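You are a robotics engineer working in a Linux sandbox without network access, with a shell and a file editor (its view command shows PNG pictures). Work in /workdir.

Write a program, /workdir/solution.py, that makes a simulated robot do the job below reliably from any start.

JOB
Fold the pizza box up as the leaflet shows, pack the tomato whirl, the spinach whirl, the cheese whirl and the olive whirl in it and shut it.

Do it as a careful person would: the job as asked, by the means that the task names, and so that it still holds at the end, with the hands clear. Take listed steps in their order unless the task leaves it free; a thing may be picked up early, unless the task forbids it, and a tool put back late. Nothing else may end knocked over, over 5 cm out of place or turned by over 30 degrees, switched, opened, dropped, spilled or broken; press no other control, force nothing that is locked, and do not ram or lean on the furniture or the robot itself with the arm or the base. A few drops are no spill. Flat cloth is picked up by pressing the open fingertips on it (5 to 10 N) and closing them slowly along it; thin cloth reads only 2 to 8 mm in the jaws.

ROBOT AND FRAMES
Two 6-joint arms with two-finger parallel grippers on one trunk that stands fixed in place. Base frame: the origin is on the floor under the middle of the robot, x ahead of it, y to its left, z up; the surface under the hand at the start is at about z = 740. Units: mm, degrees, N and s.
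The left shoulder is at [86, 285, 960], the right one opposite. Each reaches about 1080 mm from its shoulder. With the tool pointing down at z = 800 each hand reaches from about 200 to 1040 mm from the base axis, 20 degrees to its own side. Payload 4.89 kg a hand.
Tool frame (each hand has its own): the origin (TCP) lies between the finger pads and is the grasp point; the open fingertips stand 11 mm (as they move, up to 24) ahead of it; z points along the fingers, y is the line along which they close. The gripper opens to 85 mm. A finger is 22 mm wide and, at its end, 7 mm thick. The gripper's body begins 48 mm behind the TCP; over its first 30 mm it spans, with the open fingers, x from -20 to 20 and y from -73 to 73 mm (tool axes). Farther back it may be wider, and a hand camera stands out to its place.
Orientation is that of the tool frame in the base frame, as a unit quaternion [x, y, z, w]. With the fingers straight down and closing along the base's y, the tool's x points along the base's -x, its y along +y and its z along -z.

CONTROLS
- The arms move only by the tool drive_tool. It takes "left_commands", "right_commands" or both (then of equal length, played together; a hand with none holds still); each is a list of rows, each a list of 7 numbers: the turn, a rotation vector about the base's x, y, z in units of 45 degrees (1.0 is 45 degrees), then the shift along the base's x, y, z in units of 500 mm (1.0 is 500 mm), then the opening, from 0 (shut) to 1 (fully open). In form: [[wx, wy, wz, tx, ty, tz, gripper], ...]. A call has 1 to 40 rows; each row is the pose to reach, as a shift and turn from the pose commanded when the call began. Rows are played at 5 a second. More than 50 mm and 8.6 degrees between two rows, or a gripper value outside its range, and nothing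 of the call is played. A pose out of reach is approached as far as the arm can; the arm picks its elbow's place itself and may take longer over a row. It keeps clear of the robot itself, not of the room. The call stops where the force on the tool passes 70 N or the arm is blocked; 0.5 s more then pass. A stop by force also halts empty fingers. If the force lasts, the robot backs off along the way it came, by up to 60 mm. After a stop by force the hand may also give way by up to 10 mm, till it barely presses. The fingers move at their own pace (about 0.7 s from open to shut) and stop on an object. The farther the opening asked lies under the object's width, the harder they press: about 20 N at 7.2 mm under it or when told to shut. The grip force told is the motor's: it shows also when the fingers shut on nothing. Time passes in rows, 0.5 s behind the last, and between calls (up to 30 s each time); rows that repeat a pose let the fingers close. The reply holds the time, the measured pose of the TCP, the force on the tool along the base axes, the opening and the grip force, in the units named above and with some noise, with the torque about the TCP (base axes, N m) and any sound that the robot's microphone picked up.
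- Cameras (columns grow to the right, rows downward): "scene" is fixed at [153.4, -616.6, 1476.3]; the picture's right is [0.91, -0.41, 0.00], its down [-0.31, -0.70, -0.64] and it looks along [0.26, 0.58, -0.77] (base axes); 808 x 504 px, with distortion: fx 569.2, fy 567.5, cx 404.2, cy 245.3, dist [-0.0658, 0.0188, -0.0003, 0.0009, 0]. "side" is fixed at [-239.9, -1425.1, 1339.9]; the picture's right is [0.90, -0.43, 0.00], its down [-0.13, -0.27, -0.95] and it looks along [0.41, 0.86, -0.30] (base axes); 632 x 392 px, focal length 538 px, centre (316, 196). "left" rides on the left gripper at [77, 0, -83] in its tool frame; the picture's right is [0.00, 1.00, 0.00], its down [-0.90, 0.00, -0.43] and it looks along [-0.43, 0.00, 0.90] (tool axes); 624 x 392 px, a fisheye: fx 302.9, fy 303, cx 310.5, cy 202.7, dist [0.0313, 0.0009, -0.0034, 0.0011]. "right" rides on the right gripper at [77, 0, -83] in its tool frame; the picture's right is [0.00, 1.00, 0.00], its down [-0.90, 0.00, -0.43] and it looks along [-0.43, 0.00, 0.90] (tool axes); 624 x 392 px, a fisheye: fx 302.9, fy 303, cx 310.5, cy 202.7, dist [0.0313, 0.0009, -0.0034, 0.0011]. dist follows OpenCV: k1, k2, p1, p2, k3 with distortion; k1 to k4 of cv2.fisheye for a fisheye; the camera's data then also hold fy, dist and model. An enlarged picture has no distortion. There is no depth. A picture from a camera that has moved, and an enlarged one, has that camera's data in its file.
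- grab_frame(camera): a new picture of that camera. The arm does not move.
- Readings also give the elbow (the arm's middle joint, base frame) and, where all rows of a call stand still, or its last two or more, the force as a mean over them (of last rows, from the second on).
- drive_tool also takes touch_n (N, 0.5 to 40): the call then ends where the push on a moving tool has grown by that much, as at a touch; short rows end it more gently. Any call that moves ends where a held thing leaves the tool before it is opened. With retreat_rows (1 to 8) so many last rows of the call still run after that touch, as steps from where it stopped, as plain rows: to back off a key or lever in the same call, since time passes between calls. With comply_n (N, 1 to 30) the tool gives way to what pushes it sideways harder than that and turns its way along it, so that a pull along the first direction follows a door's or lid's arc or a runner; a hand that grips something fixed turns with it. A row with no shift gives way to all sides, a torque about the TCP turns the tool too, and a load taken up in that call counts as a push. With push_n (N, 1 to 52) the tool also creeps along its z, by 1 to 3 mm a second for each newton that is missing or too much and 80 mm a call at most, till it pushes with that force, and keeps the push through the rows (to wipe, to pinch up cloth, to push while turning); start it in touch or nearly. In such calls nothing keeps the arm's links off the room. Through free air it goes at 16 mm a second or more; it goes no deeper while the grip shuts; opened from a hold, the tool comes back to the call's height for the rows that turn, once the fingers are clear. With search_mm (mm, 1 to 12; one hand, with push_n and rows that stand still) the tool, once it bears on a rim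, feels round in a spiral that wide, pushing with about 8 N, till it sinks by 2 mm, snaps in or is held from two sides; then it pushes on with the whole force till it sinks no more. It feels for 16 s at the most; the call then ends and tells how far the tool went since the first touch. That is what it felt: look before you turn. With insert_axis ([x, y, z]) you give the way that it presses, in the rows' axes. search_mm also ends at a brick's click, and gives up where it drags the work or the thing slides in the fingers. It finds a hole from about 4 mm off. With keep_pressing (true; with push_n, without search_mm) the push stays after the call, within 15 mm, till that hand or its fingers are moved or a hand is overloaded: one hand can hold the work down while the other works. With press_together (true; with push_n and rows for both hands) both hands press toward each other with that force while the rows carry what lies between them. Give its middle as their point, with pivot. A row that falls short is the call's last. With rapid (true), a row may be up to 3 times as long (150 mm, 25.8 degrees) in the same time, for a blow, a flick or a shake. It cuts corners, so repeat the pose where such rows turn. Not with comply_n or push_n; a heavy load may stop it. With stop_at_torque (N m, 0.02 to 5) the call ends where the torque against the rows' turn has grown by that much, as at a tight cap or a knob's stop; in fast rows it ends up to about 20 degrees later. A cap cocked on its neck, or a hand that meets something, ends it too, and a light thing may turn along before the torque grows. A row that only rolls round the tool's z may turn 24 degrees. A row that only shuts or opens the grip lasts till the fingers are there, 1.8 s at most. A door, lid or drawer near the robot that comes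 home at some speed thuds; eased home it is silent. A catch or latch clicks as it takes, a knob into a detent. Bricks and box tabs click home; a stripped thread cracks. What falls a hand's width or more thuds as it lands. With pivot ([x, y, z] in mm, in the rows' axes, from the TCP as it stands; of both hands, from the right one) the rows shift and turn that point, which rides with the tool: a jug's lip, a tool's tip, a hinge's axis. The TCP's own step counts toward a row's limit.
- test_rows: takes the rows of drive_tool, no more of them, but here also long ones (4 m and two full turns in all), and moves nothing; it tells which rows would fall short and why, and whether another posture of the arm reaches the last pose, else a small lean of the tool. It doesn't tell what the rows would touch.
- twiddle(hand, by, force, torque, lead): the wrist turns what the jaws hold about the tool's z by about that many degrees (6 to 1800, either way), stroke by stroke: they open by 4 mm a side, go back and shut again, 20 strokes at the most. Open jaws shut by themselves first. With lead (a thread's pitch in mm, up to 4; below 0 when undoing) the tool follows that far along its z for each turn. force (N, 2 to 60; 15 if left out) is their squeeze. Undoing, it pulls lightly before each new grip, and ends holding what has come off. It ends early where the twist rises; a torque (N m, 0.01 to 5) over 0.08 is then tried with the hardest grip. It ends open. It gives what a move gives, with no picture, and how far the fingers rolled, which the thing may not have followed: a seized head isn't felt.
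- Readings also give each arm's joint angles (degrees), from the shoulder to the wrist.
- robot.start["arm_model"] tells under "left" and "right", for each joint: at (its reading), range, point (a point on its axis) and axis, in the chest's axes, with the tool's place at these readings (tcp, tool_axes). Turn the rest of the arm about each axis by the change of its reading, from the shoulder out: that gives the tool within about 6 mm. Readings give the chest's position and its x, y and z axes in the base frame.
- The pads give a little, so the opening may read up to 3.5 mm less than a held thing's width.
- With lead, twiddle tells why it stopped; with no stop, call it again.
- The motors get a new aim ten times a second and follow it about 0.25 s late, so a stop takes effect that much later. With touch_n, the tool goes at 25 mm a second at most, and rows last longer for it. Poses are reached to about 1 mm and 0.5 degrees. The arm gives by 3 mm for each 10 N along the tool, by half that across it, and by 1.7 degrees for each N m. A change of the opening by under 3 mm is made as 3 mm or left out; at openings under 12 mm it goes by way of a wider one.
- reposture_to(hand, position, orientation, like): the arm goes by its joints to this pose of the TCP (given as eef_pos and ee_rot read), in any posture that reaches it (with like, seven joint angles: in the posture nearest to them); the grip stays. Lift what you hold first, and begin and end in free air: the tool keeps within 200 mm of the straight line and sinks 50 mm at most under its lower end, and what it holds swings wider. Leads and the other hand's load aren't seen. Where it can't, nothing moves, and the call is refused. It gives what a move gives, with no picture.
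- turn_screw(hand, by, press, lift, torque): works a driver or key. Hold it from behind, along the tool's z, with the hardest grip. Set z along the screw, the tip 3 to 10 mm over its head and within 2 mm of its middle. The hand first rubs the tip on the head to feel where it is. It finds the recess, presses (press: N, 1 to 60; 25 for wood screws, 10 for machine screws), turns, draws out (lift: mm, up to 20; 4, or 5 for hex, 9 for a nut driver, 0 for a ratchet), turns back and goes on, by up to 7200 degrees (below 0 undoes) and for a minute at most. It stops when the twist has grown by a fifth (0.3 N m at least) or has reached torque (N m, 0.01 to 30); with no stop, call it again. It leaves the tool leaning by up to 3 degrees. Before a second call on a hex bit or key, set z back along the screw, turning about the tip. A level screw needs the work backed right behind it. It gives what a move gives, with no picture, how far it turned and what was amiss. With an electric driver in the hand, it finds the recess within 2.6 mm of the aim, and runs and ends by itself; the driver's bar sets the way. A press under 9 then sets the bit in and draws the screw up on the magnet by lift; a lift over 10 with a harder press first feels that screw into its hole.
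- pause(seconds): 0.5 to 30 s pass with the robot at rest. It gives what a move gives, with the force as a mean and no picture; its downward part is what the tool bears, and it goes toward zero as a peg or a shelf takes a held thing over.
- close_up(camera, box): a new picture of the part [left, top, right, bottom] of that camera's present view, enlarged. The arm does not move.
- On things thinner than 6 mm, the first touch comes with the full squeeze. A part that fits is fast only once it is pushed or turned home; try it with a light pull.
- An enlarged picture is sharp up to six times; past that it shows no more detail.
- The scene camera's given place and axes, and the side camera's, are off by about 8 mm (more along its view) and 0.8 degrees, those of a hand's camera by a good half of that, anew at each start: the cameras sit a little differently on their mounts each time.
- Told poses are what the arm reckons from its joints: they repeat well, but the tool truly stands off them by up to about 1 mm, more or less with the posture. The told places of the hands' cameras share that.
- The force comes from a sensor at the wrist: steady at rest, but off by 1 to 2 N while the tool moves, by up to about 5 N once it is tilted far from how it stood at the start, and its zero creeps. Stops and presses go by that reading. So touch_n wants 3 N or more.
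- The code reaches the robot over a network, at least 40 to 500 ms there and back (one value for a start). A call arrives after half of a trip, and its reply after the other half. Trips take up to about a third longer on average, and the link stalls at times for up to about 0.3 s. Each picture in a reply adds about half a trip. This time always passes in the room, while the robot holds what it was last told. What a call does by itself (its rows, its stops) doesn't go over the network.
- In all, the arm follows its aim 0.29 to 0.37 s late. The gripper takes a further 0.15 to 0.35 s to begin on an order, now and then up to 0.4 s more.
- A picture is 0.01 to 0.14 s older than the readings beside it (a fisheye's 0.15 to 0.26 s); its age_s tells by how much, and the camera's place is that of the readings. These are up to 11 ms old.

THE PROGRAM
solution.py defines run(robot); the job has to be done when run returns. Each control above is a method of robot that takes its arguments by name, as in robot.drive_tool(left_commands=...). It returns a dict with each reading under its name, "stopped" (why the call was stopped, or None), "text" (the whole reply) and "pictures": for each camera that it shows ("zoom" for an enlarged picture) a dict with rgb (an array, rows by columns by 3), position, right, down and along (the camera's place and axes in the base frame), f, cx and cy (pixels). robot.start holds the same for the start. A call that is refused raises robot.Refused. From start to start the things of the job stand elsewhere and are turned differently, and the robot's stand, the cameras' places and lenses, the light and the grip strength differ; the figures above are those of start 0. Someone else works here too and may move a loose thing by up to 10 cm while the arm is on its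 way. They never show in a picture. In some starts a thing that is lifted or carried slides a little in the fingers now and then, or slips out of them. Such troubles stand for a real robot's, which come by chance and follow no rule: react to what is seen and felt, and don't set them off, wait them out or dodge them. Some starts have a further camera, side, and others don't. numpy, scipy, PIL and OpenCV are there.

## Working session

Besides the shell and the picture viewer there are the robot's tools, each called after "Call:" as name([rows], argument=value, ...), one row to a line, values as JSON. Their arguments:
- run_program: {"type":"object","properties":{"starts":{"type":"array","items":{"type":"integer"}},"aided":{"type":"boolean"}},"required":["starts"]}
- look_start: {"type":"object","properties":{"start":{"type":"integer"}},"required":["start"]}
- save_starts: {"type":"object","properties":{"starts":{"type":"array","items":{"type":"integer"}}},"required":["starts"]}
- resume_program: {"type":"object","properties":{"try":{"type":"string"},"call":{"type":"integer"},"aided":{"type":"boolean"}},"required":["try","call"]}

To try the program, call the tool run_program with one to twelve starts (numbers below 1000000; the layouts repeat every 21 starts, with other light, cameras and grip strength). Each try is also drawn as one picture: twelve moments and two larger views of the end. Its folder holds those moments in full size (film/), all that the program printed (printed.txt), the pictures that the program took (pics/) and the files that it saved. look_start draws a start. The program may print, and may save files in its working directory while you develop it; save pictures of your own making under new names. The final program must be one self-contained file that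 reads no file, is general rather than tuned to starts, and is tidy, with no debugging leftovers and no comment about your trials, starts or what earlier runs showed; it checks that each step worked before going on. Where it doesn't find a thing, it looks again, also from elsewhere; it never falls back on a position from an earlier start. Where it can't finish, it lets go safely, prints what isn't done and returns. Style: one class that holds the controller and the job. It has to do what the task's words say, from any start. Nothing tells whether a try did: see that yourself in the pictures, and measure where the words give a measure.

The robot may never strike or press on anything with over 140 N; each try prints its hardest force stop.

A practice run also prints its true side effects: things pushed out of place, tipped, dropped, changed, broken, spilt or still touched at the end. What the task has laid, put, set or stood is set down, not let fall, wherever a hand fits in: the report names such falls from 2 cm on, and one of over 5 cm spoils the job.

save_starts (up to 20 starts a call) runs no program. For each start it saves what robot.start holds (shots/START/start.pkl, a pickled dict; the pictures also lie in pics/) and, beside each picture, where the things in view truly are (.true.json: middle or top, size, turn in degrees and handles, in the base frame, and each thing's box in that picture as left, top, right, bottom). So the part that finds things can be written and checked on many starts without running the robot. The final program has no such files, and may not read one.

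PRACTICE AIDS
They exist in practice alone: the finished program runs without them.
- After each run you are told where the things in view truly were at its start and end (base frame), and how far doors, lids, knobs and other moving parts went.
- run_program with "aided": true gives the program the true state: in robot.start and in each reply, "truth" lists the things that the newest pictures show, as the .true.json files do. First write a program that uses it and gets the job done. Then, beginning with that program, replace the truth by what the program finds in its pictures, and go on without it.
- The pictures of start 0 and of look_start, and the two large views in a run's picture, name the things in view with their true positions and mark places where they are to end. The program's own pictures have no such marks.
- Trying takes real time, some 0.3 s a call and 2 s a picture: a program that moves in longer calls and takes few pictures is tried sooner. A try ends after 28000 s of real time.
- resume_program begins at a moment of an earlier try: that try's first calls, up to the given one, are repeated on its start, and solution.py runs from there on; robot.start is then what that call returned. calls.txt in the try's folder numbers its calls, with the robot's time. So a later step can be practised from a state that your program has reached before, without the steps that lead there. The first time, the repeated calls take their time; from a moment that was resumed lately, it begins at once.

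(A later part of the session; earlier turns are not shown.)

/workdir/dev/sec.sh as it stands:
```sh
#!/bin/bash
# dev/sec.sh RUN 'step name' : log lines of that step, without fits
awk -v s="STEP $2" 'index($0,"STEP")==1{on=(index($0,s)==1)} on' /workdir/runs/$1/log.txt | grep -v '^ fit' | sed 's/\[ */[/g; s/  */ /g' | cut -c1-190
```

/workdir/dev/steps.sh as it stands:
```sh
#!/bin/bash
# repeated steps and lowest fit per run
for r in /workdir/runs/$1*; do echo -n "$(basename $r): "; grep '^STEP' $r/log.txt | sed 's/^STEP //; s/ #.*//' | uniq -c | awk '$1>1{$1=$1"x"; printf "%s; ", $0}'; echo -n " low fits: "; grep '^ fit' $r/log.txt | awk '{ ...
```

```bash
cd /workdir && cat src/f_job.py src/z_dev.py
```

```text
    # ---------------------------------------------------------------- looking about

    def measure(self, views, changed=()):
        """Fits the box's place and its bent panels to the pictures; returns the share of its outline that they show so."""
        for name in changed:
            self.search(views, **{name: [self.state[name], *range(0, 110, 8)]})
        bent = {name: 10 if name in changed else 3 for name in PANELS if self.state[name] or name in changed}
        return self.fit(views, {'x': 4, 'y': 4, 'yaw': 2, **bent})

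    def locate(self, *guesses):
        """Looks at the box, and for it if need be, with guesses at what has been folded. Says whether it was where it had been."""
        before, place, stood = dict(self.state), self.place(), dict(self.stands)
        for attempt in range(4):
            if attempt:
                self.travel(**{hand: self.box_lookout(hand, self.hold, 120 + 30 * attempt, 40 * (attempt - 2))
                               for hand in HANDS if hand != self.holder or attempt == 3})
            views, fits = self.look(), []
            for moved, angles in product((False, True), guesses or [{}]):
                if fits and max(fit[0] for fit in fits) > (.78 if moved else .9):
                    break
                self.state = {**before, **angles}
                if moved:
                    self.find_box(views, (120, 120, 30), 40)
                fits.append((self.measure(views, angles) - .025 * len(fits), self.state))
            support, self.state = max(fits, key=lambda fit: fit[0])
            if support > .62:
                if 0 < attempt < 3:
                    self.travel(**{hand: stood[hand] for hand in HANDS if hand != self.holder})
                return attempt < 3 and length(self.place() - place) < 8
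            self.state = before
        raise Trouble('the box is not to be seen as it should be')

    def survey(self):
        """Finds the blank, learns how the hand cameras sit on their mounts, and finds the table's edge."""
        first = [self.make_view(camera, data) for camera, data in self.robot.start['pictures'].items() if camera != 'side']
        for swivels in ((-60, 60, 0), (-40, 70, 15), (-70, 40, -15)):
            self.state.update(x=650., y=-100., yaw=0.)
            self.find_box(first, (300, 420, 60), 60)
            views = []
            for swivel, above in zip(swivels, (170, 130, 90)):
                self.travel(**{hand: self.box_lookout(hand, above=above, swivel=END[hand] * swivel) for hand in HANDS})
                views += self.look()
            self.find_box(views, (20, 20, 6), 20)
            mounts = {(hand, i): 5 if i < 3 else .7 for hand in HANDS for i in range(6)}
            support = self.fit(views, {'x': 15, 'y': 15, 'yaw': 5, **mounts})
            self.table_edge = self.find_table_edge(views, self.box_frame()[1], np.arange(-70, 71, 1.))
            if support > .85 and self.table_edge:
                self.wall = self.wall_limit(self.table_edge[0])
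                return views
            first = views[-2:] + self.look(['scene'])
        raise Trouble('the blank or the table is not to be seen')

    def look_over(self, place, swivel=0):
        """Takes the nearer hand, its fingers open, over a place on the table and the other one out of its way."""
        hand = min(HANDS, key=lambda hand: length(ARM_BASE[hand] - place) + length(self.pose(hand)[0] - place) / 2 - 60 * END[hand])
        self.travel(**{hand: self.lookout(hand, place, 150, swivel)._replace(grip=85), OTHER[hand]: self.parked(OTHER[hand])})
        return hand

    def seek_whirls(self, names):
        """Looks where the whirls were last seen and then about the table, till the named ones are found."""
        heading, distance = self.table_edge
        inward, along, _ = turn(Z, heading).T
        beside = self.box_frame()[1] @ along
        places = [self.whirls[name] for name in names if name in self.whirls][:1]
        places += [(distance + depth) * inward + (beside + offset) * along + TABLE * Z
                   for depth, offset in ((220, 340), (120, 200), (300, 420), (100, 420), (250, 120), (100, 0), (220, -250))]
        missing = set(names)
        for place, swivel in zip(places, cycle((0, 40, -40))):
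            found = self.find_whirls(*self.look([self.look_over(place, swivel)]))
            self.whirls.update(found)
            missing -= set(found)
            if not missing:
                return
        raise Trouble(f'not to be seen: {", ".join(sorted(missing))} whirl')

    # ---------------------------------------------------------------- making room

    def best_place(self, steps):
        """The place for the blank from which all steps are best reached, clear of the whirls and the back of the table."""
        heading, distance = self.table_edge
        inward, along, _ = turn(Z, heading).T
        start = self.place()
        grid = np.array(list(product(np.arange(80, 126, 15), np.arange(-150, 151, 15), np.arange(-24, 25, 4))))
        centres = (distance + grid[:, :1]) * inward + (start[:2] @ along[:2] + grid[:, 1:2]) * along
        places = np.column_stack([centres[:, :2], heading + grid[:, 2]])
        cost = (120 - grid[:, 0]) / 10 + np.abs(grid[:, 1]) / 50 + np.abs(grid[:, 2]) / 4

        def outline(places, points):
            return self.placed({'box': (points, np.eye(3), 0)}, places)['box'][0]

        cost += 5 * shortfall(distance + 265 - (outline(places, self.rim[::3]) @ inward).max(1), 10)
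        cost += 5 * shortfall(outline(places, vec(-30, -170, 0)[None])[:, 0] @ inward - distance, 30)
        whirls = np.array(list(self.whirls.values()))
        for t, wanted in ((.3, 60), (.6, 70), (1, 95)):
            gap = self.gap(outline(start + t * (places - start), self.rim[::3]), np.zeros(1), whirls, 0)
            cost += 10 * shortfall(gap, wanted)
        total = cost
        for count, thorough in ((500, False), (30, True)):
            keep = np.argsort(total)[:count]
            places, cost, total, angles = places[keep], cost[keep], cost[keep], dict(FLAT)
            for step in steps:
                total = total + np.min([rating for _, rating in self.ratings(step, angles, places, 3, thorough)], 0)
                angles.update(step.leaves)
        return places[total.argmin()]

    def drag_to(self, goal):
        """Slides the flat blank to its working place."""
        step = Step('drag', self.plan_drag, dict(across=(-30, 10, 50), left_swing=(0, 30, 60), right_swing=(0, 30)))
        for _ in range(4):
            if (np.abs(goal - self.place()) < (10, 10, 2.5)).all():
                return
            with self.guarded('sliding the blank'):
                down, = step.planner(self.state, **self.choose(step, np.linspace(self.place(), goal, 7))).moves
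                self.approach(down)
                self.play(down)
                self.go(Move(*([self.in_base(ways[-1]._replace(step=12), place) for place in np.linspace(self.place(), goal, 7)]
                               for ways in (down.left, down.right))))
                self.state.update(zip(PLACE, goal))
            self.travel(**{hand: self.box_lookout(hand) for hand in HANDS})
            self.locate()

    def make_ready(self):
        """Finds the things of the job and the table's left end, and lays the blank where both arms reach it well."""
        views = self.survey()
        self.seek_whirls(HUES)
        heading = self.table_edge[0]
        end = self.find_table_edge(views + self.views, np.mean(list(self.whirls.values()), 0), [heading - 90])
        self.wall = self.wall_limit(heading, -end[1] if end else 0)
        self.drag_to(self.best_place(self.folding_steps() + self.closing_steps()))

    # ---------------------------------------------------------------- folding

    @contextmanager
    def guarded(self, what):
        """Where something goes wrong, says so and lifts the hands that are not holding the box, slowly at first."""
        try:
            yield
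        except Trouble as trouble:
            print(f'{what}: {trouble}')
            with suppress(Trouble):
                self.go(Move(**{hand: [raised(self.stands[hand], 15, 8), raised(self.stands[hand], 70, 25)]
                                for hand in HANDS if hand != self.holder}))

    def approach(self, move, watch=None):
        """Takes the hands to where a move begins, and follows the box if it has been moved meanwhile."""
        for _ in range(3):
            goals = {hand: self.in_base(getattr(move, hand)[0]) for hand in HANDS if getattr(move, hand)}
            self.travel(**goals, **{hand: self.box_lookout(hand, watch) for hand in HANDS if watch and hand not in goals})
            if self.holder or self.locate():
                return
        raise Trouble('the box does not keep still')

    def take_hold(self, hand, hold):
        """Puts a hand down on the box to hold it, while the other one watches."""
        if hand == self.holder and np.allclose(hold.point, self.hold.point) and np.allclose(hold.axes, self.hold.axes):
            return
        down = Move(**{hand: [raised(hold, 100), raised(hold, 55)]})
        self.approach(down, hold)
        self.play(down, Move(**{hand: [raised(hold, 12)]}, touch=8), Move(**{hand: [hold]}))
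        self.holder, self.hold = hand, hold
        if not self.locate():
            self.holder = self.hold = None
            raise Trouble('the box has moved')

    def work(self, step):
        """Does a step, looks at the result, and does it again if need be."""
        self.heard, failed = '', []
        for _ in range(5):
            guesses = [{name: self.state[name] for name in step.leaves}, step.leaves]
            failed.append(self.choose(step, failed=failed))
            with self.guarded(step.name):
                plan = partial(step.planner, **failed[-1])
                holder, hold, _ = plan(self.state)
                if holder:
                    self.take_hold(holder, hold)
                self.approach(plan(self.state).moves[0])
                self.play(*plan(self.state).moves)
                guesses.reverse()
                failed.pop()
            self.travel(**{hand: self.box_lookout(hand, self.hold) for hand in HANDS if hand != self.holder})
            self.locate(*guesses, *filter(None, [step.halfway]))
            if step.sound in self.heard and all(low <= self.state[name] <= high for name, (low, high) in step.limits.items()):
                return
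        raise Trouble('it does not stay as it should')

    # ---------------------------------------------------------------- packing

    @staticmethod
    def parked(hand):
        return Way(PARKED[hand], tool(180))

    def other_whirls(self, name):
        return self.in_box_frame(np.array([place for other, place in self.whirls.items() if other != name]))

    def packed(self, name):
        """Whether a whirl lies in a corner of the box, where it leaves room for the others."""
        return self.inside(self.whirls[name]) and np.abs(self.in_box_frame(self.whirls[name]) - SPOTS.mean(0))[:2].min() > 24

    def grip_choices(self, name):
        """The hands and the directions from which a whirl can be taken without touching the others or the box."""
        rim = self.in_box_frame(self.rim_points(self.state)[1]) * vec(1, 1, .3)
        azimuths = np.array(sorted(range(100, 261, 20), key=lambda azimuth: abs(azimuth - 189)))
        fingers = self.in_box_frame(self.whirls[name]) + 43 * np.array([[turn(Z, a) @ (side * Y) for side in (1, -1)] for a in azimuths])
        room = np.minimum(self.gap(fingers, np.zeros(1), self.other_whirls(name), 27), self.gap(fingers, np.zeros(1), rim, 2))
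        return dict(hand=HANDS, azimuth=azimuths[room >= min(17, room.max() - 2)], lean=range(0, 31, 5), turned=(45, -45))

    def firmly_held(self, hand):
        """Whether the fingers hold a whirl, by readings that have come to rest."""
        for _ in range(6):
            opening = self.reading[hand + '_opening']
            self.call('pause', seconds=.5)
            if self.holds_whirl(hand) and abs(self.reading[hand + '_opening'] - opening) < .7:
                return True
        return False

    def convey(self, hand, move):
        """Plays a move with a whirl in the fingers, and goes on after a slip if the whirl is still in them."""
        for _ in range(3):
            done = False
            with suppress(Slip):
                self.play(move)
                done = True
            if not self.firmly_held(hand):
                break
            if done:
                return
        raise Trouble('it does not stay in the fingers')

    def set_down(self, hand):
        """Lowers a held whirl till it lies, and lets it go."""
        tcp, axes = self.pose(hand)
        down = Move(**{hand: [Way(tcp * (X + Y) + (TABLE + 26.5) * Z, axes, 0 * Z, SOFT_GRIP, step=5)]}, touch=5)
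        with suppress(Trouble):
            for _ in range(3):
                with suppress(Slip):
                    self.go(down)
                    break
        way = self.stands[hand]._replace(grip=60)
        self.go(Move(**{hand: [*[way] * 5, raised(way, 35, 15), raised(way, 90)]}))

    def close_in(self, name):
        """Brings a hand close over a whirl, following it by sight; returns the choices for taking it."""
        for _ in range(3):
            choices = self.choose(Step(name, partial(self.plan_whirl, name), self.grip_choices(name)))
            hand, source = choices['hand'], self.whirls[name]
            over, near, *_ = self.plan_whirl(name, self.state, **choices).moves
            self.travel(**{hand: self.in_base(getattr(over, hand)[0]), OTHER[hand]: self.parked(OTHER[hand])})
            self.play(near)
            found = self.find_whirls(*self.look([hand]))
            self.whirls.update(found)
            if name not in found:
                self.seek_whirls([name])
            elif length(found[name] - source) < 15:
                return choices
        raise Trouble('it does not stay where it is seen')

    def carry(self, name):
        """Takes a whirl to the box, looking before it sets it down. If that cannot be done, puts it back."""
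        choices = self.close_in(name)
        hand, source = choices['hand'], self.whirls[name]
        over, near, down, grip, lift, bring = self.plan_whirl(name, self.state, **choices).moves
        hover = self.in_base(getattr(over, hand)[0])
        self.play(near, down)
        try:
            for move in (grip, lift, bring):
                self.convey(hand, move)
            if not self.locate():
                self.approach(bring)
            self.convey(hand, bring)
        except Trouble:
            self.whirls[name] = self.pose(hand)[0] * (X + Y) + TABLE * Z
            if self.firmly_held(hand):
                self.travel(**{hand: hover._replace(point=source + 80 * Z, grip=SOFT_GRIP)})
                self.set_down(hand)
                self.whirls[name] = source
            raise
        self.set_down(hand)

    def pack(self, name):
        """Packs a whirl, and sees to it that those before it still lie as they should."""
        names = list(HUES)[:list(HUES).index(name) + 1]
        waiting = [name]
        for _ in range(7):
            with self.guarded(f'{waiting[0]} whirl'):
                self.carry(waiting[0])
            hand = self.look_over(self.box_frame()[1])
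            self.locate()
            found = self.find_whirls(self.views[HANDS.index(hand)])
            self.whirls.update(found)
            if set(names) - set(found):
                self.seek_whirls([name for name in names if name not in found])
            waiting = [name for name in names if not self.packed(name)]
            if not waiting:
                return
        raise Trouble('it does not get into the box')

    # ---------------------------------------------------------------- the job

    def do_job(self):
        tasks = [('finding the blank', self.make_ready),
                 *((step.name, partial(self.work, step)) for step in self.folding_steps()),
                 *((f'{name} whirl', partial(self.pack, name)) for name in HUES),
                 *((step.name, partial(self.work, step)) for step in self.closing_steps())]
        for index, (name, task) in enumerate(tasks):
            try:
                task()
            except (Trouble, self.robot.Refused) as trouble:
                print(f'{name}: {trouble}\nNot done: {", ".join(name for name, _ in tasks[index:])}.')
                break
        else:
            print('The box is folded, packed and shut.')
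        with suppress(Trouble, self.robot.Refused):
            self.travel(**{hand: self.parked(hand) for hand in HANDS})


def run(robot):
    PizzaBoxPacker(robot).do_job()


np.set_printoptions(precision=1, suppress=True, linewidth=250)
TRUE_NAMES = {n: 'pizza box ' + n.replace('far', 'left').replace('near', 'right').replace('wing', 'lid wing').replace('flap', 'lid flap') for n in PANELS}
SHORT = {n: ''.join(w[0] for w in n.split()) if ' ' in n else n[:3] for n in PANELS}
PIV = {'front wall': (0, 86.5), 'back wall': (0, -86.5), 'left side': (81.5, 0), 'right side': (-81.5, 0), 'pizza box': (0, 0)}


import builtins


def print(*parts):
    line = ' '.join(map(str, parts))
    with open('log.txt', 'a') as f: f.write(line + '\n')
    if not line.startswith((' ', 'STEP', 'edge')): builtins.print(line[:110])


class Dev(PizzaBoxPacker):
    truth, verbose, calls, only = [], True, 0, None

    def call(self, control, **arguments):
        reply = super().call(control, **arguments)
        self.calls += 1
        if reply.get('truth'): self.truth = reply['truth']
        if control == 'grab_frame': self.seen_truth.update({t['name']: t for t in reply.get('truth') or []})
        odd = [l for l in reply['text'].split('\n') if l and not l.startswith(('left_', 'right_', 'time_s', 'chest', 'stops so')) and 'joints allow' not in l]
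        if odd and control == 'drive_tool': print('   >>', ' '.join(odd)[:260])
        return reply

    def true_state(self, things):
        now = {t['name']: t for t in things}
        state = {n: now[k]['now'] for n, k in TRUE_NAMES.items() if k in now and 'now' in now[k]}
        now = {k.replace('pizza box ', ''): t for k, t in now.items()}
        a, b = [q for n, q in PIV.items() if n in now], [now[n].get('pivot', now[n]['centre'])[:2] for n in PIV if n in now]
        if len(a) >= 3:
            a, b = np.array(a, float), np.array(b, float); am, bm = a.mean(0), b.mean(0)
            H = (a - am).T @ (b - bm); yaw = np.degrees(np.arctan2(H[0, 1] - H[1, 0], H[0, 0] + H[1, 1]))
            state['place'] = vec(*(bm - turn(Z, yaw)[:2, :2] @ am), yaw)
        return state

    def look(self, cameras=HANDS):
        self.seen_truth = {}
        views = super().look(cameras)
        self.pictures = getattr(self, 'pictures', []) + [(self.calls - len(views) + i + 1, v.camera) for i, v in enumerate(views)]
        self.save()
        return views

    def save(self):
        import pickle
        self.notes = getattr(self, 'notes', {})
        self.notes[self.calls] = dict(state=dict(self.state), truth=dict(self.seen_truth), reading={k: v for k, v in self.reading.items() if k.startswith(HANDS)},
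                                      white=dict(self.white), whirls=dict(self.whirls), edge=self.table_edge, wall=self.wall, aimed=dict(self.aimed),
                                      stands={h: tuple(w) for h, w in self.stands.items()}, holder=self.holder, hold=self.hold and tuple(self.hold))
        pickle.dump(self.notes, open('notes.pkl', 'wb'))

    def fit(self, views, leeway):
        result = super().fit(views, leeway)
        true = self.true_state(self.seen_truth.values())
        print(' fit#%d %.2f' % (self.calls, result), self.place(), 'err', self.place() - true['place'] if 'place' in true else '',
              ' '.join('%s=%.0f/%s' % (SHORT[n], self.state[n], '%.0f' % true[n] if n in true else '?') for n in PANELS
                       if abs(self.state[n]) > 1 or abs(true.get(n, 0)) > 1), 't%.0f' % self.reading['time_s'])
        self.save()
        return result

    def find_whirls(self, view):
        found = super().find_whirls(view)
        print(' whirls#%d' % self.calls, *('%s %s' % (n, (p - self.seen_truth[n + ' whirl']['centre'])[:2] if n + ' whirl' in self.seen_truth else p[:2]) for n, p in found.items()))
        return found

    playing = False

    def play(self, *moves):
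        self.playing = True
        try:
            super().play(*moves)
        finally:
            self.playing = False

    def go(self, move):
        before = self.true_state(self.truth)
        try:
            super().go(move)
        finally:
            if self.verbose and self.playing:
                axes, origin = self.box_frame(); out = []; true = self.true_state(self.truth)
                for hand in HANDS:
                    if getattr(move, hand):
                        way = getattr(move, hand)[-1]; p, R = self.pose(hand)
                        out += [hand[0], (p + R @ way.at - way.point) @ axes, self.force(hand) @ axes]
                        if way.grip or way.at[2] < 20: out += ['o%.1f g%.1f' % (self.reading[hand + '_opening'], self.reading[hand + '_grip_force'])]
                print('  #%d' % self.calls, *out, ' '.join('%s=%.0f' % (SHORT[n], true[n]) for n in PANELS if n in true and abs(true[n] - before.get(n, 0)) > 2),
                      self.place() - true['place'] if 'place' in true else '')

    def choose(self, step, places=None, failed=()):
        choices = super().choose(step, places, failed)
        print('STEP', step.name, '#%d' % self.calls, *('%s=%s' % kv for kv in choices.items()), 't%.0f' % self.reading['time_s'])
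        return choices

    def best_place(self, steps):
        place = super().best_place(steps)
        print('edge', vec(*self.table_edge), 'wall %.0f' % self.wall[1], 'place', place, 'mounts', *(vec(*(self.state[h, i] for i in range(6))) for h in HANDS))
        return place


def run(robot):
    Dev(robot).do_job()
```

```bash
cd /workdir && dev/steps.sh 063; ls runs | tail -20; for s in 6 9 0 10; do echo "== start $s"; awk '/^STEP/{step=$0} /^ fit/{last=$0} /^STEP/{print substr(last,1,60) "   -> " substr($0,1,80)}' runs/063_start$s/log.txt | sed 's/\[ */[/g; s/  */ /g'; done
```

```text
063_start0: 2x drag; 2x back wall raised; 3x wings in;  low fits: 
063_start10: 2x drag; 2x back wall raised;  low fits: #326=0.69 
063_start12: 3x drag; 2x back wall raised;  low fits: 
063_start13: 2x back wall raised;  low fits: 
063_start14: 3x drag; 2x back wall raised; 2x spinach;  low fits: 
063_start16: 2x far side; 2x back wall raised;  low fits: 
063_start17: 3x drag; 2x back wall raised;  low fits: #327=0.77 
063_start2: 2x drag; 2x back wall raised; 2x spinach;  low fits: 
063_start20: 2x drag; 2x back wall raised; 2x olive; 2x lid shut;  low fits: #339=0.75 
063_start6: 2x drag; 3x back wall raised; 2x wings in;  low fits: #365=0.74 
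063_start9: 3x drag; 2x far side; 2x back wall raised; 3x wings in;  low fits: 
059_start18
059_start19
059_start2
059_start4
059_start5
059_start8
060_start5
061_start11
062_start18
063_start0
063_start10
063_start12
063_start13
063_start14
063_start16
063_start17
063_start2
063_start20
063_start6
063_start9
== start 6
 fit#9 0.99 [736.3 -50.5 9.9] err [0.2 1.5 -0.1] t22 -> STEP drag #11 across=-30 left_swing=0 right_swing=0 t30
 fit#19 0.98 [625. -62.1 3.7] err [-0.1 1.5 -0.2] t50 -> STEP drag #19 across=-30 left_swing=0 right_swing=0 t50
 fit#27 0.97 [611.2 -64. 0.7] err [0.3 1.7 -0. ] t62 -> STEP far side #27 hand=left lean=0 swing=0 t62
 fit#44 0.90 [611.4 -64.8 1. ] err [0.4 0.8 -0.2] fs=92/ -> STEP near side #44 hand=right lean=0 swing=0 t100
 fit#61 0.92 [610.3 -64.5 1.1] err [-0.3 1.1 0.1] fs=86/ -> STEP far back ear #61 lean=0 swing=0 t140
 fit#68 0.91 [610.5 -64.6 1.1] err [-0.2 1.1 0. ] fs=87/ -> STEP near back ear #68 lean=0 swing=0 t159
 fit#75 0.94 [610.3 -64.5 1.1] err [-0.3 1.2 0. ] fs=86/ -> STEP far front ear #75 lean=0 swing=0 t178
 fit#90 0.93 [608.8 -64.5 1.1] err [-0.8 0.3 -0.4] fs=86/ -> STEP near front ear #90 lean=0 swing=0 t209
 fit#97 0.95 [609. -64.7 1.1] err [-0.8 0.1 -0.2] fs=87/ -> STEP front wall #97 flank=near lean=0 swing=0 t227
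 fit#113 0.92 [608.2 -65. 0.7] err [-0.4 0.4 -0.3] fw=43 -> STEP inner wall #113 flank=far swing=0 t254
 fit#135 0.98 [603.1 -66.4 -1.2] err [-0.9 1. 0.1] fw=89 -> STEP back wall raised #135 flank=near lean=0 swing=0 t298
 fit#150 0.95 [604.8 -66.4 -1.6] err [0.6 0.8 -0.2] fw=89 -> STEP back wall raised #150 flank=near lean=0 swing=30 t321
 fit#166 0.96 [602.6 -65. 0.9] err [0.8 1.2 -0.5] fw=90 -> STEP back wall raised #166 flank=near lean=0 swing=30 t350
 fit#174 0.95 [598.3 -66.2 4.9] err [0.9 1.2 -0.2] fw=90 -> STEP back wall up #174 flank=near lean=0 swing=0 t368
 fit#189 0.89 [597.5 -64.2 5.1] err [0.5 1.3 -0.2] fw=90 -> STEP lid laid back #189 lean=0 swing=0 t396
 fit#196 0.96 [597.7 -64.3 5.2] err [0.7 1.1 -0.1] fw=90 -> STEP far wing #196 hand=right lean=0 swing=0 t417
 fit#213 0.95 [595.5 -63.4 5.2] err [0.5 0.9 -0.1] fw=90 -> STEP near wing #213 hand=right lean=0 swing=0 t452
 fit#221 0.95 [595.6 -63.5 5.3] err [0.6 0.7 0. ] fw=90/? -> STEP flap #221 hand=right lean=0 swing=0 t472
 fit#230 0.95 [595.8 -63. 5.3] err [0.8 1.2 -0. ] fw=90 -> STEP lid #230 flank=near swing=0 t497
 fit#248 0.95 [595.9 -61.9 5.6] err [0. 1.1 -0.1] fw=89 -> STEP tomato #248 hand=left azimuth=200 lean=0 turned=45 t536
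 fit#269 0.98 [594.9 -59.9 5.7] err [0.9 2.3 -0.3] fw=92 -> STEP spinach #269 hand=left azimuth=180 lean=0 turned=45 t572
 fit#293 0.98 [595.1 -59.7 5.6] err [1.1 2.5 -0.4] fw=93 -> STEP cheese #293 hand=left azimuth=140 lean=0 turned=45 t608
 fit#318 0.98 [594.9 -59.7 5.7] err [0.9 2.5 -0.3] fw=92 -> STEP olive #318 hand=left azimuth=180 lean=0 turned=45 t643
 fit#340 0.98 [594.6 -60.7 5.7] err [0.6 1.5 -0.3] fw=91 -> STEP wings in #340 far=right lean=12 splay=0 t677
 fit#351 0.92 [584.6 -59.7 11.7] err [-0.3 1. -0.1] fw=89 -> STEP wings in #351 far=right lean=12 splay=0 t704
 fit#362 0.92 [591. -72.5 23.6] err [-0.2 0.6 -0.3] fw=88 -> STEP lid shut #362 lean=0 t730
== start 9
 fit#9 0.99 [652.7 -74.5 33. ] err [-0.3 -0.1 -0.1] t22 -> STEP drag #11 across=-30 left_swing=0 right_swing=0 t32
 fit#19 0.97 [621.9 -46.1 10.7] err [-0.1 0.1 -0.1] t54 -> STEP drag #19 across=-30 left_swing=0 right_swing=0 t54
 fit#27 0.98 [612.5 -42.5 4.3] err [0.5 0.1 -0.3] t66 -> STEP drag #27 across=-30 left_swing=0 right_swing=0 t66
 fit#35 0.98 [608.3 -43.5 1. ] err [0.6 -0.1 -0. ] t80 -> STEP far side #35 hand=left lean=0 swing=0 t80
 fit#50 0.95 [608. -43.4 1. ] err [0.2 0.2 -0.2] fs=-2/ -> STEP far side #50 hand=left lean=0 swing=30 t104
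 fit#67 0.95 [607.4 -43.7 1.2] err [0.6 0.5 -0.2] fs=87/ -> STEP near side #67 hand=right lean=0 swing=0 t143
 fit#84 0.88 [605.7 -45.1 1.5] err [-0.9 -0.3 -0. ] fs=86/ -> STEP far back ear #84 lean=0 swing=0 t184
 fit#91 0.88 [605.5 -45. 1.5] err [-1.2 -0.2 0.2] fs=86/ -> STEP near back ear #91 lean=0 swing=0 t204
 fit#98 0.91 [606.2 -45.1 1.4] err [-0.6 -0.2 0.1] fs=86/ -> STEP far front ear #98 lean=0 swing=0 t223
 fit#113 0.90 [605.9 -43.9 1.4] err [0.3 -0.1 -0.2] fs=86 -> STEP near front ear #113 lean=0 swing=0 t254
 fit#120 0.86 [606. -43.8 1.4] err [0.4 -0. -0.1] fs=86 -> STEP front wall #120 flank=near lean=0 swing=0 t273
 fit#136 0.90 [605.4 -45.2 1. ] err [0.6 -0.8 -0.2] fw=43 -> STEP inner wall #136 flank=far swing=0 t302
 fit#158 0.96 [598.9 -45.3 -1. ] err [-0.8 -0.6 0. ] fw=89 -> STEP back wall raised #158 flank=near lean=0 swing=0 t348
 fit#174 0.95 [598.7 -45.2 1.5] err [0.3 -0.6 -0.2] fw=90 -> STEP back wall raised #174 flank=near lean=0 swing=0 t378
 fit#182 0.94 [595. -45.9 5.1] err [0. -0.3 -0.2] fw=90 -> STEP back wall up #182 flank=near lean=0 swing=0 t396
 fit#189 0.93 [595.5 -45.4 4.9] err [0.4 -0.5 -0.1] fw=90 -> STEP lid laid back #189 lean=0 swing=0 t414
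 fit#196 0.97 [595.5 -45.5 5. ] err [0.5 -0.5 -0.1] fw=90 -> STEP far wing #196 hand=right lean=0 swing=0 t434
 fit#213 0.94 [593. -44. 5.1] err [0.2 -0.3 -0. ] fw=90 -> STEP near wing #213 hand=right lean=0 swing=0 t470
 fit#221 0.96 [593.1 -43.9 5. ] err [0.3 -0.2 -0. ] fw=90 -> STEP flap #221 hand=right lean=0 swing=0 t490
 fit#230 0.91 [593.6 -43.6 4.9] err [0.6 0.1 -0.4] fw=90 -> STEP lid #230 flank=near swing=0 t516
 fit#248 0.95 [593.7 -43.2 5.1] err [0.6 -0.2 0.2] fw=90 -> STEP tomato #248 hand=left azimuth=180 lean=0 turned=45 t556
 fit#276 0.95 [592.2 -42.6 5.3] err [0.2 -0.6 -0.2] fw=90 -> STEP spinach #276 hand=left azimuth=180 lean=0 turned=45 t602
 fit#296 0.95 [592.2 -42. 5.2] err [0.2 -0. -0.2] fw=91 -> STEP cheese #296 hand=left azimuth=180 lean=0 turned=45 t634
 fit#316 0.96 [592.3 -41.6 5.3] err [0.3 0.4 -0.2] fw=91 -> STEP olive #316 hand=left azimuth=180 lean=5 turned=45 t666
 fit#336 0.96 [592.3 -41.7 5.2] err [0.3 0.3 -0.3] fw=91 -> STEP wings in #336 far=right lean=12 splay=15 t697
 fit#341 0.96 [591.8 -42.1 5.4] err [-0.3 -0. -0.2] fw=90 -> STEP wings in #341 far=right lean=12 splay=0 t706
 fit#352 0.91 [576.7 -33.3 7.9] err [1. -0.4 0.1] fw=90 -> STEP wings in #352 far=right lean=12 splay=0 t734
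 fit#363 0.95 [582.6 -46.3 21.2] err [-0.3 -0.9 -0.2] fw=89 -> STEP lid shut #363 lean=0 t761
== start 0
 fit#9 0.99 [422.2 -52.2 -10.6] err [-0.1 0.2 -0.4] t25 -> STEP drag #11 across=10 left_swing=0 right_swing=0 t34
 fit#19 0.98 [411.6 -63.6 -2.7] err [0. 0. -0.3] t51 -> STEP drag #19 across=-30 left_swing=0 right_swing=0 t51
 fit#27 0.97 [405.5 -65.5 -0.2] err [0.5 0.5 -0.2] t62 -> STEP far side #27 hand=left lean=0 swing=0 t62
 fit#44 0.91 [405.4 -65.7 -0.2] err [-0.2 0.1 -0.4] fs=87/ -> STEP near side #44 hand=right lean=0 swing=0 t98
 fit#61 0.88 [405.3 -66.5 0.2] err [-0.3 0.1 -0.2] fs=82/ -> STEP far back ear #61 lean=0 swing=0 t137
 fit#68 0.86 [405.4 -66.5 0.1] err [-0.3 0.1 -0.2] fs=80/ -> STEP near back ear #68 lean=0 swing=0 t155
 fit#75 0.88 [405.5 -66.3 0.2] err [-0.2 0.1 -0.2] fs=79/ -> STEP far front ear #75 lean=0 swing=0 t174
 fit#90 0.94 [404.3 -66.2 0. ] err [-0.9 -0.2 -0.7] fs=86/ -> STEP near front ear #90 lean=0 swing=0 t203
 fit#97 0.93 [404.6 -66.7 0. ] err [-0.8 -0.3 -0.3] fs=86/ -> STEP front wall #97 flank=near lean=0 swing=0 t220
 fit#113 0.85 [404.1 -66.6 -0.1] err [-0.7 0.2 -0.1] fw=43 -> STEP inner wall #113 flank=far swing=0 t248
 fit#135 0.97 [398.5 -68.9 -2.1] err [-1.5 -0.2 -0.1] fw=89 -> STEP back wall raised #135 flank=far lean=0 swing=0 t292
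 fit#151 0.93 [402.6 -68.7 -5.4] err [-1. 0.3 0.2] fw=89 -> STEP back wall raised #151 flank=far lean=0 swing=0 t319
 fit#159 0.96 [406.3 -69.9 -8.6] err [-0.9 0.7 0.2] fw=90 -> STEP back wall up #159 flank=far lean=0 swing=0 t336
 fit#166 0.95 [407.4 -69.3 -8.5] err [0. 0.8 -0.1] fw=91 -> STEP lid laid back #166 lean=0 swing=0 t355
 fit#173 0.91 [407.6 -69.9 -8.5] err [0.2 0.1 -0.1] fw=90 -> STEP far wing #173 hand=right lean=0 swing=0 t375
 fit#189 0.94 [406.5 -68.7 -8.5] err [0.5 0.1 0. ] fw=90/? -> STEP near wing #189 hand=left lean=15 swing=0 t406
 fit#206 0.95 [404.8 -68.4 -8.4] err [-1.2 -0. 0.3] fw=89 -> STEP flap #206 hand=right lean=0 swing=0 t437
 fit#223 0.90 [407.6 -68.1 -8.8] err [1.2 -0. -0.4] fw=89 -> STEP lid #223 flank=far swing=0 t475
 fit#241 0.94 [404.9 -67.4 -8.6] err [-1.3 -0.2 -0.1] fw=90 -> STEP tomato #241 hand=left azimuth=200 lean=0 turned=45 t511
 fit#267 0.96 [405.5 -67. -8.8] err [0.2 -0.9 -0.3] fw=90 -> STEP spinach #267 hand=left azimuth=180 lean=0 turned=45 t551
 fit#287 0.97 [405.5 -66.8 -8.8] err [0.2 -0.6 -0.4] fw=90 -> STEP cheese #287 hand=left azimuth=180 lean=0 turned=45 t580
 fit#307 0.97 [405.9 -66.5 -8.8] err [0.6 -0.4 -0.4] fw=91 -> STEP olive #307 hand=left azimuth=180 lean=0 turned=45 t608
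 fit#330 0.97 [405.7 -66.6 -8.8] err [0.4 -0.5 -0.3] fw=90 -> STEP wings in #330 far=right lean=12 splay=0 t642
 fit#341 0.94 [382.4 -61.4 5.7] err [0.4 -0.1 -0.3] fw=92 -> STEP wings in #341 far=right lean=12 splay=0 t667
 fit#352 0.95 [344.3 -17.3 19.1] err [-0.6 1.6 -0.3] fw=92 -> STEP wings in #352 far=right lean=24 splay=15 t692
 fit#363 0.93 [344.6 -14.2 20. ] err [0.2 -0.4 -0. ] fw=89 -> STEP lid shut #363 lean=0 t723
== start 10
 fit#9 0.99 [783.7 -75.9 -1.7] err [0. -0.1 -0.2] t24 -> STEP drag #11 across=-30 left_swing=0 right_swing=0 t34
 fit#19 0.97 [628.8 -86.8 1.1] err [-0.1 0.2 -0.3] t55 -> STEP drag #19 across=-30 left_swing=0 right_swing=0 t55
 fit#27 0.98 [610.5 -88.7 0.3] err [0.1 -0. 0. ] t69 -> STEP far side #27 hand=left lean=0 swing=0 t69
 fit#44 0.91 [610. -89. 0.4] err [-0.2 -0.2 -0.3] fs=91/ -> STEP near side #44 hand=right lean=0 swing=0 t109
 fit#61 0.85 [608.9 -89.7 0.9] err [-0.7 -0.3 -0.1] fs=86/ -> STEP far back ear #61 lean=0 swing=0 t151
 fit#68 0.86 [608.8 -89.7 1. ] err [-1.1 -0.3 0.1] fs=86/ -> STEP near back ear #68 lean=0 swing=0 t172
 fit#75 0.88 [609.1 -89.8 0.9] err [-1. -0.4 -0.1] fs=86/ -> STEP far front ear #75 lean=0 swing=0 t194
 fit#90 0.87 [608.5 -90.1 0.8] err [-0.1 -1.5 -0.2] fs=86/ -> STEP near front ear #90 lean=0 swing=0 t227
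 fit#97 0.87 [608.7 -90.2 0.8] err [-0.7 -1.6 -0.2] fs=86/ -> STEP front wall #97 flank=near lean=0 swing=0 t246
 fit#113 0.88 [607.3 -87.9 0.5] err [-0.9 1.3 -0.2] fw=44 -> STEP inner wall #113 flank=far swing=0 t277
 fit#135 0.92 [601.6 -91.4 -1.7] err [-0.8 -0.1 -0.1] fw=90 -> STEP back wall raised #135 flank=near lean=0 swing=0 t326
 fit#151 0.94 [601.6 -91.4 0.7] err [1. -0.6 -0.2] fw=89 -> STEP back wall raised #151 flank=near lean=0 swing=0 t356
 fit#159 0.92 [597.4 -92.3 4.5] err [0.8 -0.3 -0.4] fw=89 -> STEP back wall up #159 flank=far lean=0 swing=0 t374
 fit#166 0.88 [597.2 -91.8 4.5] err [0.5 0.1 -0.4] fw=89 -> STEP lid laid back #166 lean=0 swing=0 t394
 fit#173 0.94 [597.6 -91.8 4.6] err [1. -0. -0.3] fw=89 -> STEP far wing #173 hand=right lean=0 swing=0 t415
 fit#189 0.91 [595.7 -90.5 4.7] err [0.6 -0.6 -0.4] fw=89 -> STEP near wing #189 hand=right lean=0 swing=0 t449
 fit#198 0.92 [595.3 -90.4 4.7] err [0.3 -0.4 -0.4] fw=89 -> STEP flap #198 hand=right lean=0 swing=0 t473
 fit#207 0.94 [595.7 -90.2 4.6] err [0.3 -0.3 -0.4] fw=89 -> STEP lid #207 flank=near swing=0 t499
 fit#225 0.83 [595.8 -87.4 4.9] err [0.2 0.7 -0. ] fw=90 -> STEP tomato #225 hand=left azimuth=180 lean=0 turned=45 t540
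 fit#246 0.88 [594.9 -86.6 4.9] err [0.9 0.4 -0.3] fw=91 -> STEP spinach #246 hand=left azimuth=180 lean=0 turned=45 t579
 fit#270 0.89 [594.8 -85.4 4.9] err [0.8 1.6 -0.3] fw=92 -> STEP cheese #270 hand=left azimuth=180 lean=0 turned=45 t616
 fit#292 0.90 [594.9 -86.5 4.8] err [0.9 0.5 -0.3] fw=91 -> STEP olive #292 hand=left azimuth=180 lean=0 turned=45 t652
 fit#312 0.90 [594.6 -85.4 4.9] err [0.6 1.6 -0.3] fw=92 -> STEP wings in #312 far=right lean=12 splay=0 t684
 fit#323 0.82 [595.7 -101.7 17.3] err [-0. -0.4 -0.1] fw -> STEP lid shut #323 lean=0 t712
```

```bash
cd /workdir && for s in 0 6 9 10; do echo "== start $s"; dev/sec.sh 063_start$s 'wings in'; done; echo; for r in runs/063*; do echo -n "$(basename $r): "; awk '/^ fit/{last=$0} /^STEP wings in|^STEP lid shut/{print substr(last,1,45) " -> " substr($0,1,80)}' $r/log.txt | sed 's/\[ */[/g; s/  */ /g; s/ err[^>]*>/ >/' | tr '\n' ';'; echo; done
```

```text
== start 0
STEP wings in #330 far=right lean=12 splay=0 t642
 #334 l [0.1 -0.2 -0.4] [0.5 -0.5 0.3] r [0.2 0.5 0.8] [0.5 -0.4 0.1] [1.9 0.3 -0.3]
 #335 l [1.5 0.1 1. ] [-4.3 1.1 0.3] r [-0.1 -0.4 0.4] [5.8 -0.8 0.1] wt=90 bw=36 fw=90 nw=106 [12.2 -2.3 -2.9]
 #336 l [1.7 0.8 0.9] [-3.4 1. 2.7] r [-1. -0. 0.6] [2.4 -1. 2.1] iw=89 lid=30 fla=114 fw=82 nfe=90 [8.8 -2.8 -8.2]
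 #337 l [2.3 0.1 0.7] [-0.2 -0. 0.9] r [-2.4 0.1 -0.1] [0.2 -0.3 0.8] fw=89 ffe=90 fw=53 nbe=94 [25.1 -4.5 -14.9]
 #338 l [-0.3 -0.1 0.5] [-0.8 0.5 -0.5] r [1.2 -0.8 0.5] [0.2 -0.5 -0.1] [25.1 -4.5 -14.9]
STEP wings in #341 far=right lean=12 splay=0 t667
 #345 l [-0.7 -0.3 -0.2] [0.2 0.6 0.5] r [0.8 0. 0.3] [-0.3 -0.6 0.5] [1.3 2.8 -0.3]
 #346 l [-0. -0.3 -0.2] [-7.6 0.1 -0.1] r [0.1 -0.3 1. ] [6.2 -0. 1. ] fw=92 nw=109 [3.3 2.3 -0.3]
 #347 l [1.6 -0.4 2.5] [-4.9 0.4 2.8] r [-0.9 -1.1 0.9] [3.4 -0.5 -0.5] wt=90 lid=49 fla=88 fw=90 [5.3 -3.5 -5.6]
 >> stopped in row 8 (left hand): the force on the tool changed by as much as was asked; the commanded pose now lies on the row's line, as far along as the tool got
 #348 l [1.5 -12.6 36.5] [-3. 1.6 3.7] r [-1. -11.5 29.5] [3.4 -0.3 -0.9] iw=89 lid=58 fla=94 ffe=90 fw=87 nw=104 [3.3 1.9 -8.2]
wings in: stopped in row 8 (left hand): the force on the tool changed by as much as was asked; the commanded pose now lies on the row's line, as far along as the tool got
STEP wings in #352 far=right lean=24 splay=15 t692
 #356 l [-0.6 -0.3 -0.1] [-0.8 1.4 0.5] r [-0.3 -0.1 0.4] [-0.6 -0.1 -0.1] [1.4 0.7 -0.4]
 #357 l [-0.1 -0.1 -0.1] [-8.3 -0.1 0.9] r [0.2 -0.3 0.6] [6.1 0.2 0.1] fw=92 nfe=90 nw=109 [0.6 -0.2 0.9]
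 #358 l [0.3 -0.4 0.4] [-5.7 0. 0.2] r [-1.3 -0.8 1.4] [4.6 -1. 1.3] wt=90 lid=51 [6.9 -5.7 -1. ]
 #359 l [1.8 0.1 -0.2] [-2.7 1.1 1.4] r [-2.2 0.2 0. ] [2.4 -1.1 1.2] iw=89 lid=61 ffe=90 fw=89 nw=103 [7.6 -4.4 -1.4]
 #360 l [-0.2 -0.3 -0.2] [-0.4 1. 0.5] r [-0.1 -0.4 0.7] [-0.3 -0.1 -0.3] fbe=90 nw=88 [2.9 -4.4 -1.4]
== start 6
STEP wings in #340 far=right lean=12 splay=0 t677
 #344 l [-0.1 -0.5 -0.8] [0.6 -0.3 -0.2] r [-0. -0. 0.2] [-1.4 0.1 0.2] [1.1 3.2 -0.4]
 #345 l [0.6 -0.6 -0.7] [-5.4 0.5 0.6] r [-0.8 -0.4 0.4] [4.6 0.1 -1.1] bw=38 fw=97 nw=102 [2.1 2.7 -0.3]
 #346 l [2. 0.2 2.2] [-2.5 1.1 4.1] r [-1.8 -0.8 0.1] [1. -1.1 0.4] wt=90 lid=47 fla=106 ffe=90 fw=94 [3.1 -3.7 -2.5]
 #347 l [2.4 0.1 0.4] [-0.5 0.3 0.9] r [-1.8 -0.8 0.3] [-0.2 -0.7 1.9] fw=89 iw=89 fla=112 fw=69 nw=61 [9.8 1.7 -6. ]
 #348 l [0.4 -0.5 -0.9] [1. -0.7 -0.2] r [0.4 -0.2 0.5] [-1.7 -0.4 -0.2] fbe=96 fw=55 nbe=94 [10.2 1.7 -6.1]
STEP wings in #351 far=right lean=12 splay=0 t704
 #355 l [-0.5 -0.1 -0.6] [0.5 -0.2 -0.2] r [0.2 -0.3 1.3] [-1.6 -0.3 0.7] [0.7 2.4 -0. ]
 #356 l [-0.1 -0.5 -0.3] [-5.4 -0.6 -0.4] r [-0.8 -0.7 0.5] [5. 0.4 0.8] wt=90 fw=94 nw=105 [3.5 3.2 -0.7]
 #357 l [1.1 -0.3 -0.3] [-3.6 -0.1 -0.1] r [-1.1 -0.9 1.2] [2.6 -1.1 1.1] lid=46 ffe=90 fw=91 nfe=90 nw=108 [4.3 2.6 -6. ]
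 #358 l [1.5 0.1 0.5] [-3.1 0.2 2.7] r [-1.7 -1. 0. ] [2.1 -0.2 0.2] iw=90 lid=67 fla=81 nw=87 [-6.4 14.6 -11.9]
 #359 l [-0. -0.2 -0.8] [0.6 -0. 0.5] r [0.3 -0.3 -0. ] [-1.5 0.6 -0.3] fw=88 [-5.7 14.9 -12.3]
== start 9
STEP wings in #336 far=right lean=12 splay=15 t697
 >> left hand out of reach, approached as far as the arm can: row 10 (row 10: the arm would meet the other arm; short by 6.0 mm and 1.0 degrees)
wings in: the left arm fell short
STEP wings in #341 far=right lean=12 splay=0 t706
 #345 l [0.3 -0.3 -0.1] [-0.7 -0.8 0.3] r [-0.2 0. -0.3] [-0. -0.3 0.2] [1.4 -0.4 -0.5]
 #346 l [1.1 0.2 0.3] [-6.7 -1. -0.6] r [-1.5 -0.4 -0.6] [6.1 -0.3 0.3] bw=37 fw=100 nw=102 [3.2 -1.2 -0.6]
 #347 l [2.6 -0. 2.9] [-4.6 -0.4 3.9] r [-2. -0.7 -0.8] [2.4 -0.6 -0.2] wt=90 lid=44 fla=116 fw=94 nw=104 [4.3 -7.1 -2.3]
 #348 l [2. 0.2 0.8] [-0.9 -1.1 0.4] r [-2.7 0.1 -1.2] [0.1 -0. -0.2] fw=89 iw=89 ffe=90 fw=56 [17.6 -9.5 -2.7]
 #349 l [0.3 -0.5 -0.2] [-0.5 -1.2 -0.4] r [-0.8 -0.9 -1. ] [0.6 -0.4 -0.5] [17.6 -9.5 -2.7]
STEP wings in #352 far=right lean=12 splay=0 t734
 #356 l [-0. -0.6 -0.1] [-0.3 -1. 0. ] r [-0.1 -0.3 -0.2] [0.5 -0.4 0.3] [1.6 2.4 0.7]
 #357 l [-0.7 -0.9 -0.1] [-9.2 -1.6 0.6] r [-0.1 -0.5 -0.1] [9.5 0.8 0. ] fw=93 nw=109 [5. 4. -1.]
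 #358 l [1. -0.7 0.8] [-7.7 -0.5 0.9] r [-0.6 -0.9 0.7] [6.2 -1.8 1.9] wt=90 iw=89 lid=48 fla=84 fw=90 [7.1 2.3 -9.2]
 #359 l [1.9 0.3 2.2] [-5.5 0.1 3.4] r [-2. -0.4 -1.5] [3.5 -1.2 -0.5] lid=66 fla=66 ffe=90 fw=95 nw=87 [-7.6 13.3 -12.3]
 #360 l [0.1 0.5 -0.2] [-0.9 -1. -0.4] r [-0.5 -0.7 -0.8] [0.3 -0.1 0. ] fla=73 fw=88 [-5.6 14.6 -12.6]
== start 10
STEP wings in #312 far=right lean=12 splay=0 t684
 #316 l [-0.4 0.9 -0.1] [-0.7 0.2 0.3] r [0.1 0.3 0.4] [0.3 -0.2 2. ] [0.3 2.6 -0.1]
 #317 l [0.8 0.7 0.1] [-7.4 1.1 0.3] r [-0.4 0.3 0.8] [7.4 -0.6 0.2] fw=97 nw=105 [3.3 2.6 -0.8]
 #318 l [1.8 0.7 2.6] [-4.2 2.2 3.4] r [-1.5 -0.7 0.5] [2.9 -2. 1.9] wt=90 lid=43 fla=99 ffe=90 fw=91 nw=107 [4.7 -0.3 -5. ]
 #319 l [2.6 0.2 1.2] [-0.4 1.1 1.5] r [-2.3 0.2 -0.4] [0.5 -0.6 1.9] fw=89 iw=89 fw=87 nw=87 [-1.5 16.6 -12.3]
 #320 l [0.1 0.6 -0.3] [-0.8 0.4 -0.2] r [-0.1 -0.1 0.5] [0.6 0.1 1. ] lid=61 fla=92 [-1.3 17. -12.6]

063_start0:  fit#330 0.97 [405.7 -66.6 -8.8] > STEP wings in #330 far=right lean=12 splay=0 t642; fit#341 0.94 [382.4 -61.4 5.7] > STEP wings in #341 far=right lean=12 splay=0 t667; fit#352 0.95 [344.3 -17.3 19.1] > STEP wings in #352 far=right lean=24 splay=15 t692; fit#363 0.93 [344.6 -14.2 20. ] > STEP lid shut #363 lean=0 t723;
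063_start10:  fit#312 0.90 [594.6 -85.4 4.9] > STEP wings in #312 far=right lean=12 splay=0 t684; fit#323 0.82 [595.7 -101.7 17.3] > STEP lid shut #323 lean=0 t712;
063_start12:  fit#314 0.96 [661.6 -31.6 4. ] > STEP wings in #314 far=right lean=24 splay=15 t766; fit#325 0.95 [662.8 -28.9 7.9] > STEP lid shut #325 lean=0 t797;
063_start13:  fit#297 0.94 [696.9 67. 5. ] > STEP wings in #297 far=right lean=46 splay=15 t651; fit#308 0.98 [697.8 70.9 6.7] > STEP lid shut #308 lean=0 t679;
063_start14:  fit#317 0.97 [595.9 -24.6 4.3] > STEP wings in #317 far=right lean=12 splay=15 t651; fit#328 0.98 [595.5 -21.6 4.3] > STEP lid shut #328 lean=0 t678;
063_start16:  fit#315 0.97 [696.9 3.9 7.1] > STEP wings in #315 far=right lean=46 splay=15 t665; fit#326 0.97 [699.9 7. 10.8] > STEP lid shut #326 lean=0 t693;
063_start17:  fit#313 0.96 [646. -128.2 1.8] > STEP wings in #313 far=right lean=12 splay=0 t680; fit#324 0.94 [648.4 -144.5 14.8] > STEP lid shut #324 lean=0 t708;
063_start2:  fit#314 0.97 [697.6 15.5 6.6] > STEP wings in #314 far=right lean=46 splay=15 t683; fit#325 0.95 [698. 19.3 9.5] > STEP lid shut #325 lean=0 t712;
063_start20:  fit#313 0.97 [648.5 -33.9 4.7] > STEP wings in #313 far=right lean=24 splay=15 t704; fit#324 0.96 [651.9 -35.2 9.7] > STEP lid shut #324 lean=0 t734; fit#336 0.96 [652.2 -35.2 9.4] > STEP lid shut #336 lean=0 t764;
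063_start6:  fit#340 0.98 [594.6 -60.7 5.7] > STEP wings in #340 far=right lean=12 splay=0 t677; fit#351 0.92 [584.6 -59.7 11.7] > STEP wings in #351 far=right lean=12 splay=0 t704; fit#362 0.92 [591. -72.5 23.6] > STEP lid shut #362 lean=0 t730;
063_start9:  fit#336 0.96 [592.3 -41.7 5.2] > STEP wings in #336 far=right lean=12 splay=15 t697; fit#341 0.96 [591.8 -42.1 5.4] > STEP wings in #341 far=right lean=12 splay=0 t706; fit#352 0.91 [576.7 -33.3 7.9] > STEP wings in #352 far=right lean=12 splay=0 t734; fit#363 0.95 [582.6 -46.3 21.2] > STEP lid shut #363 lean=0 t761;
```

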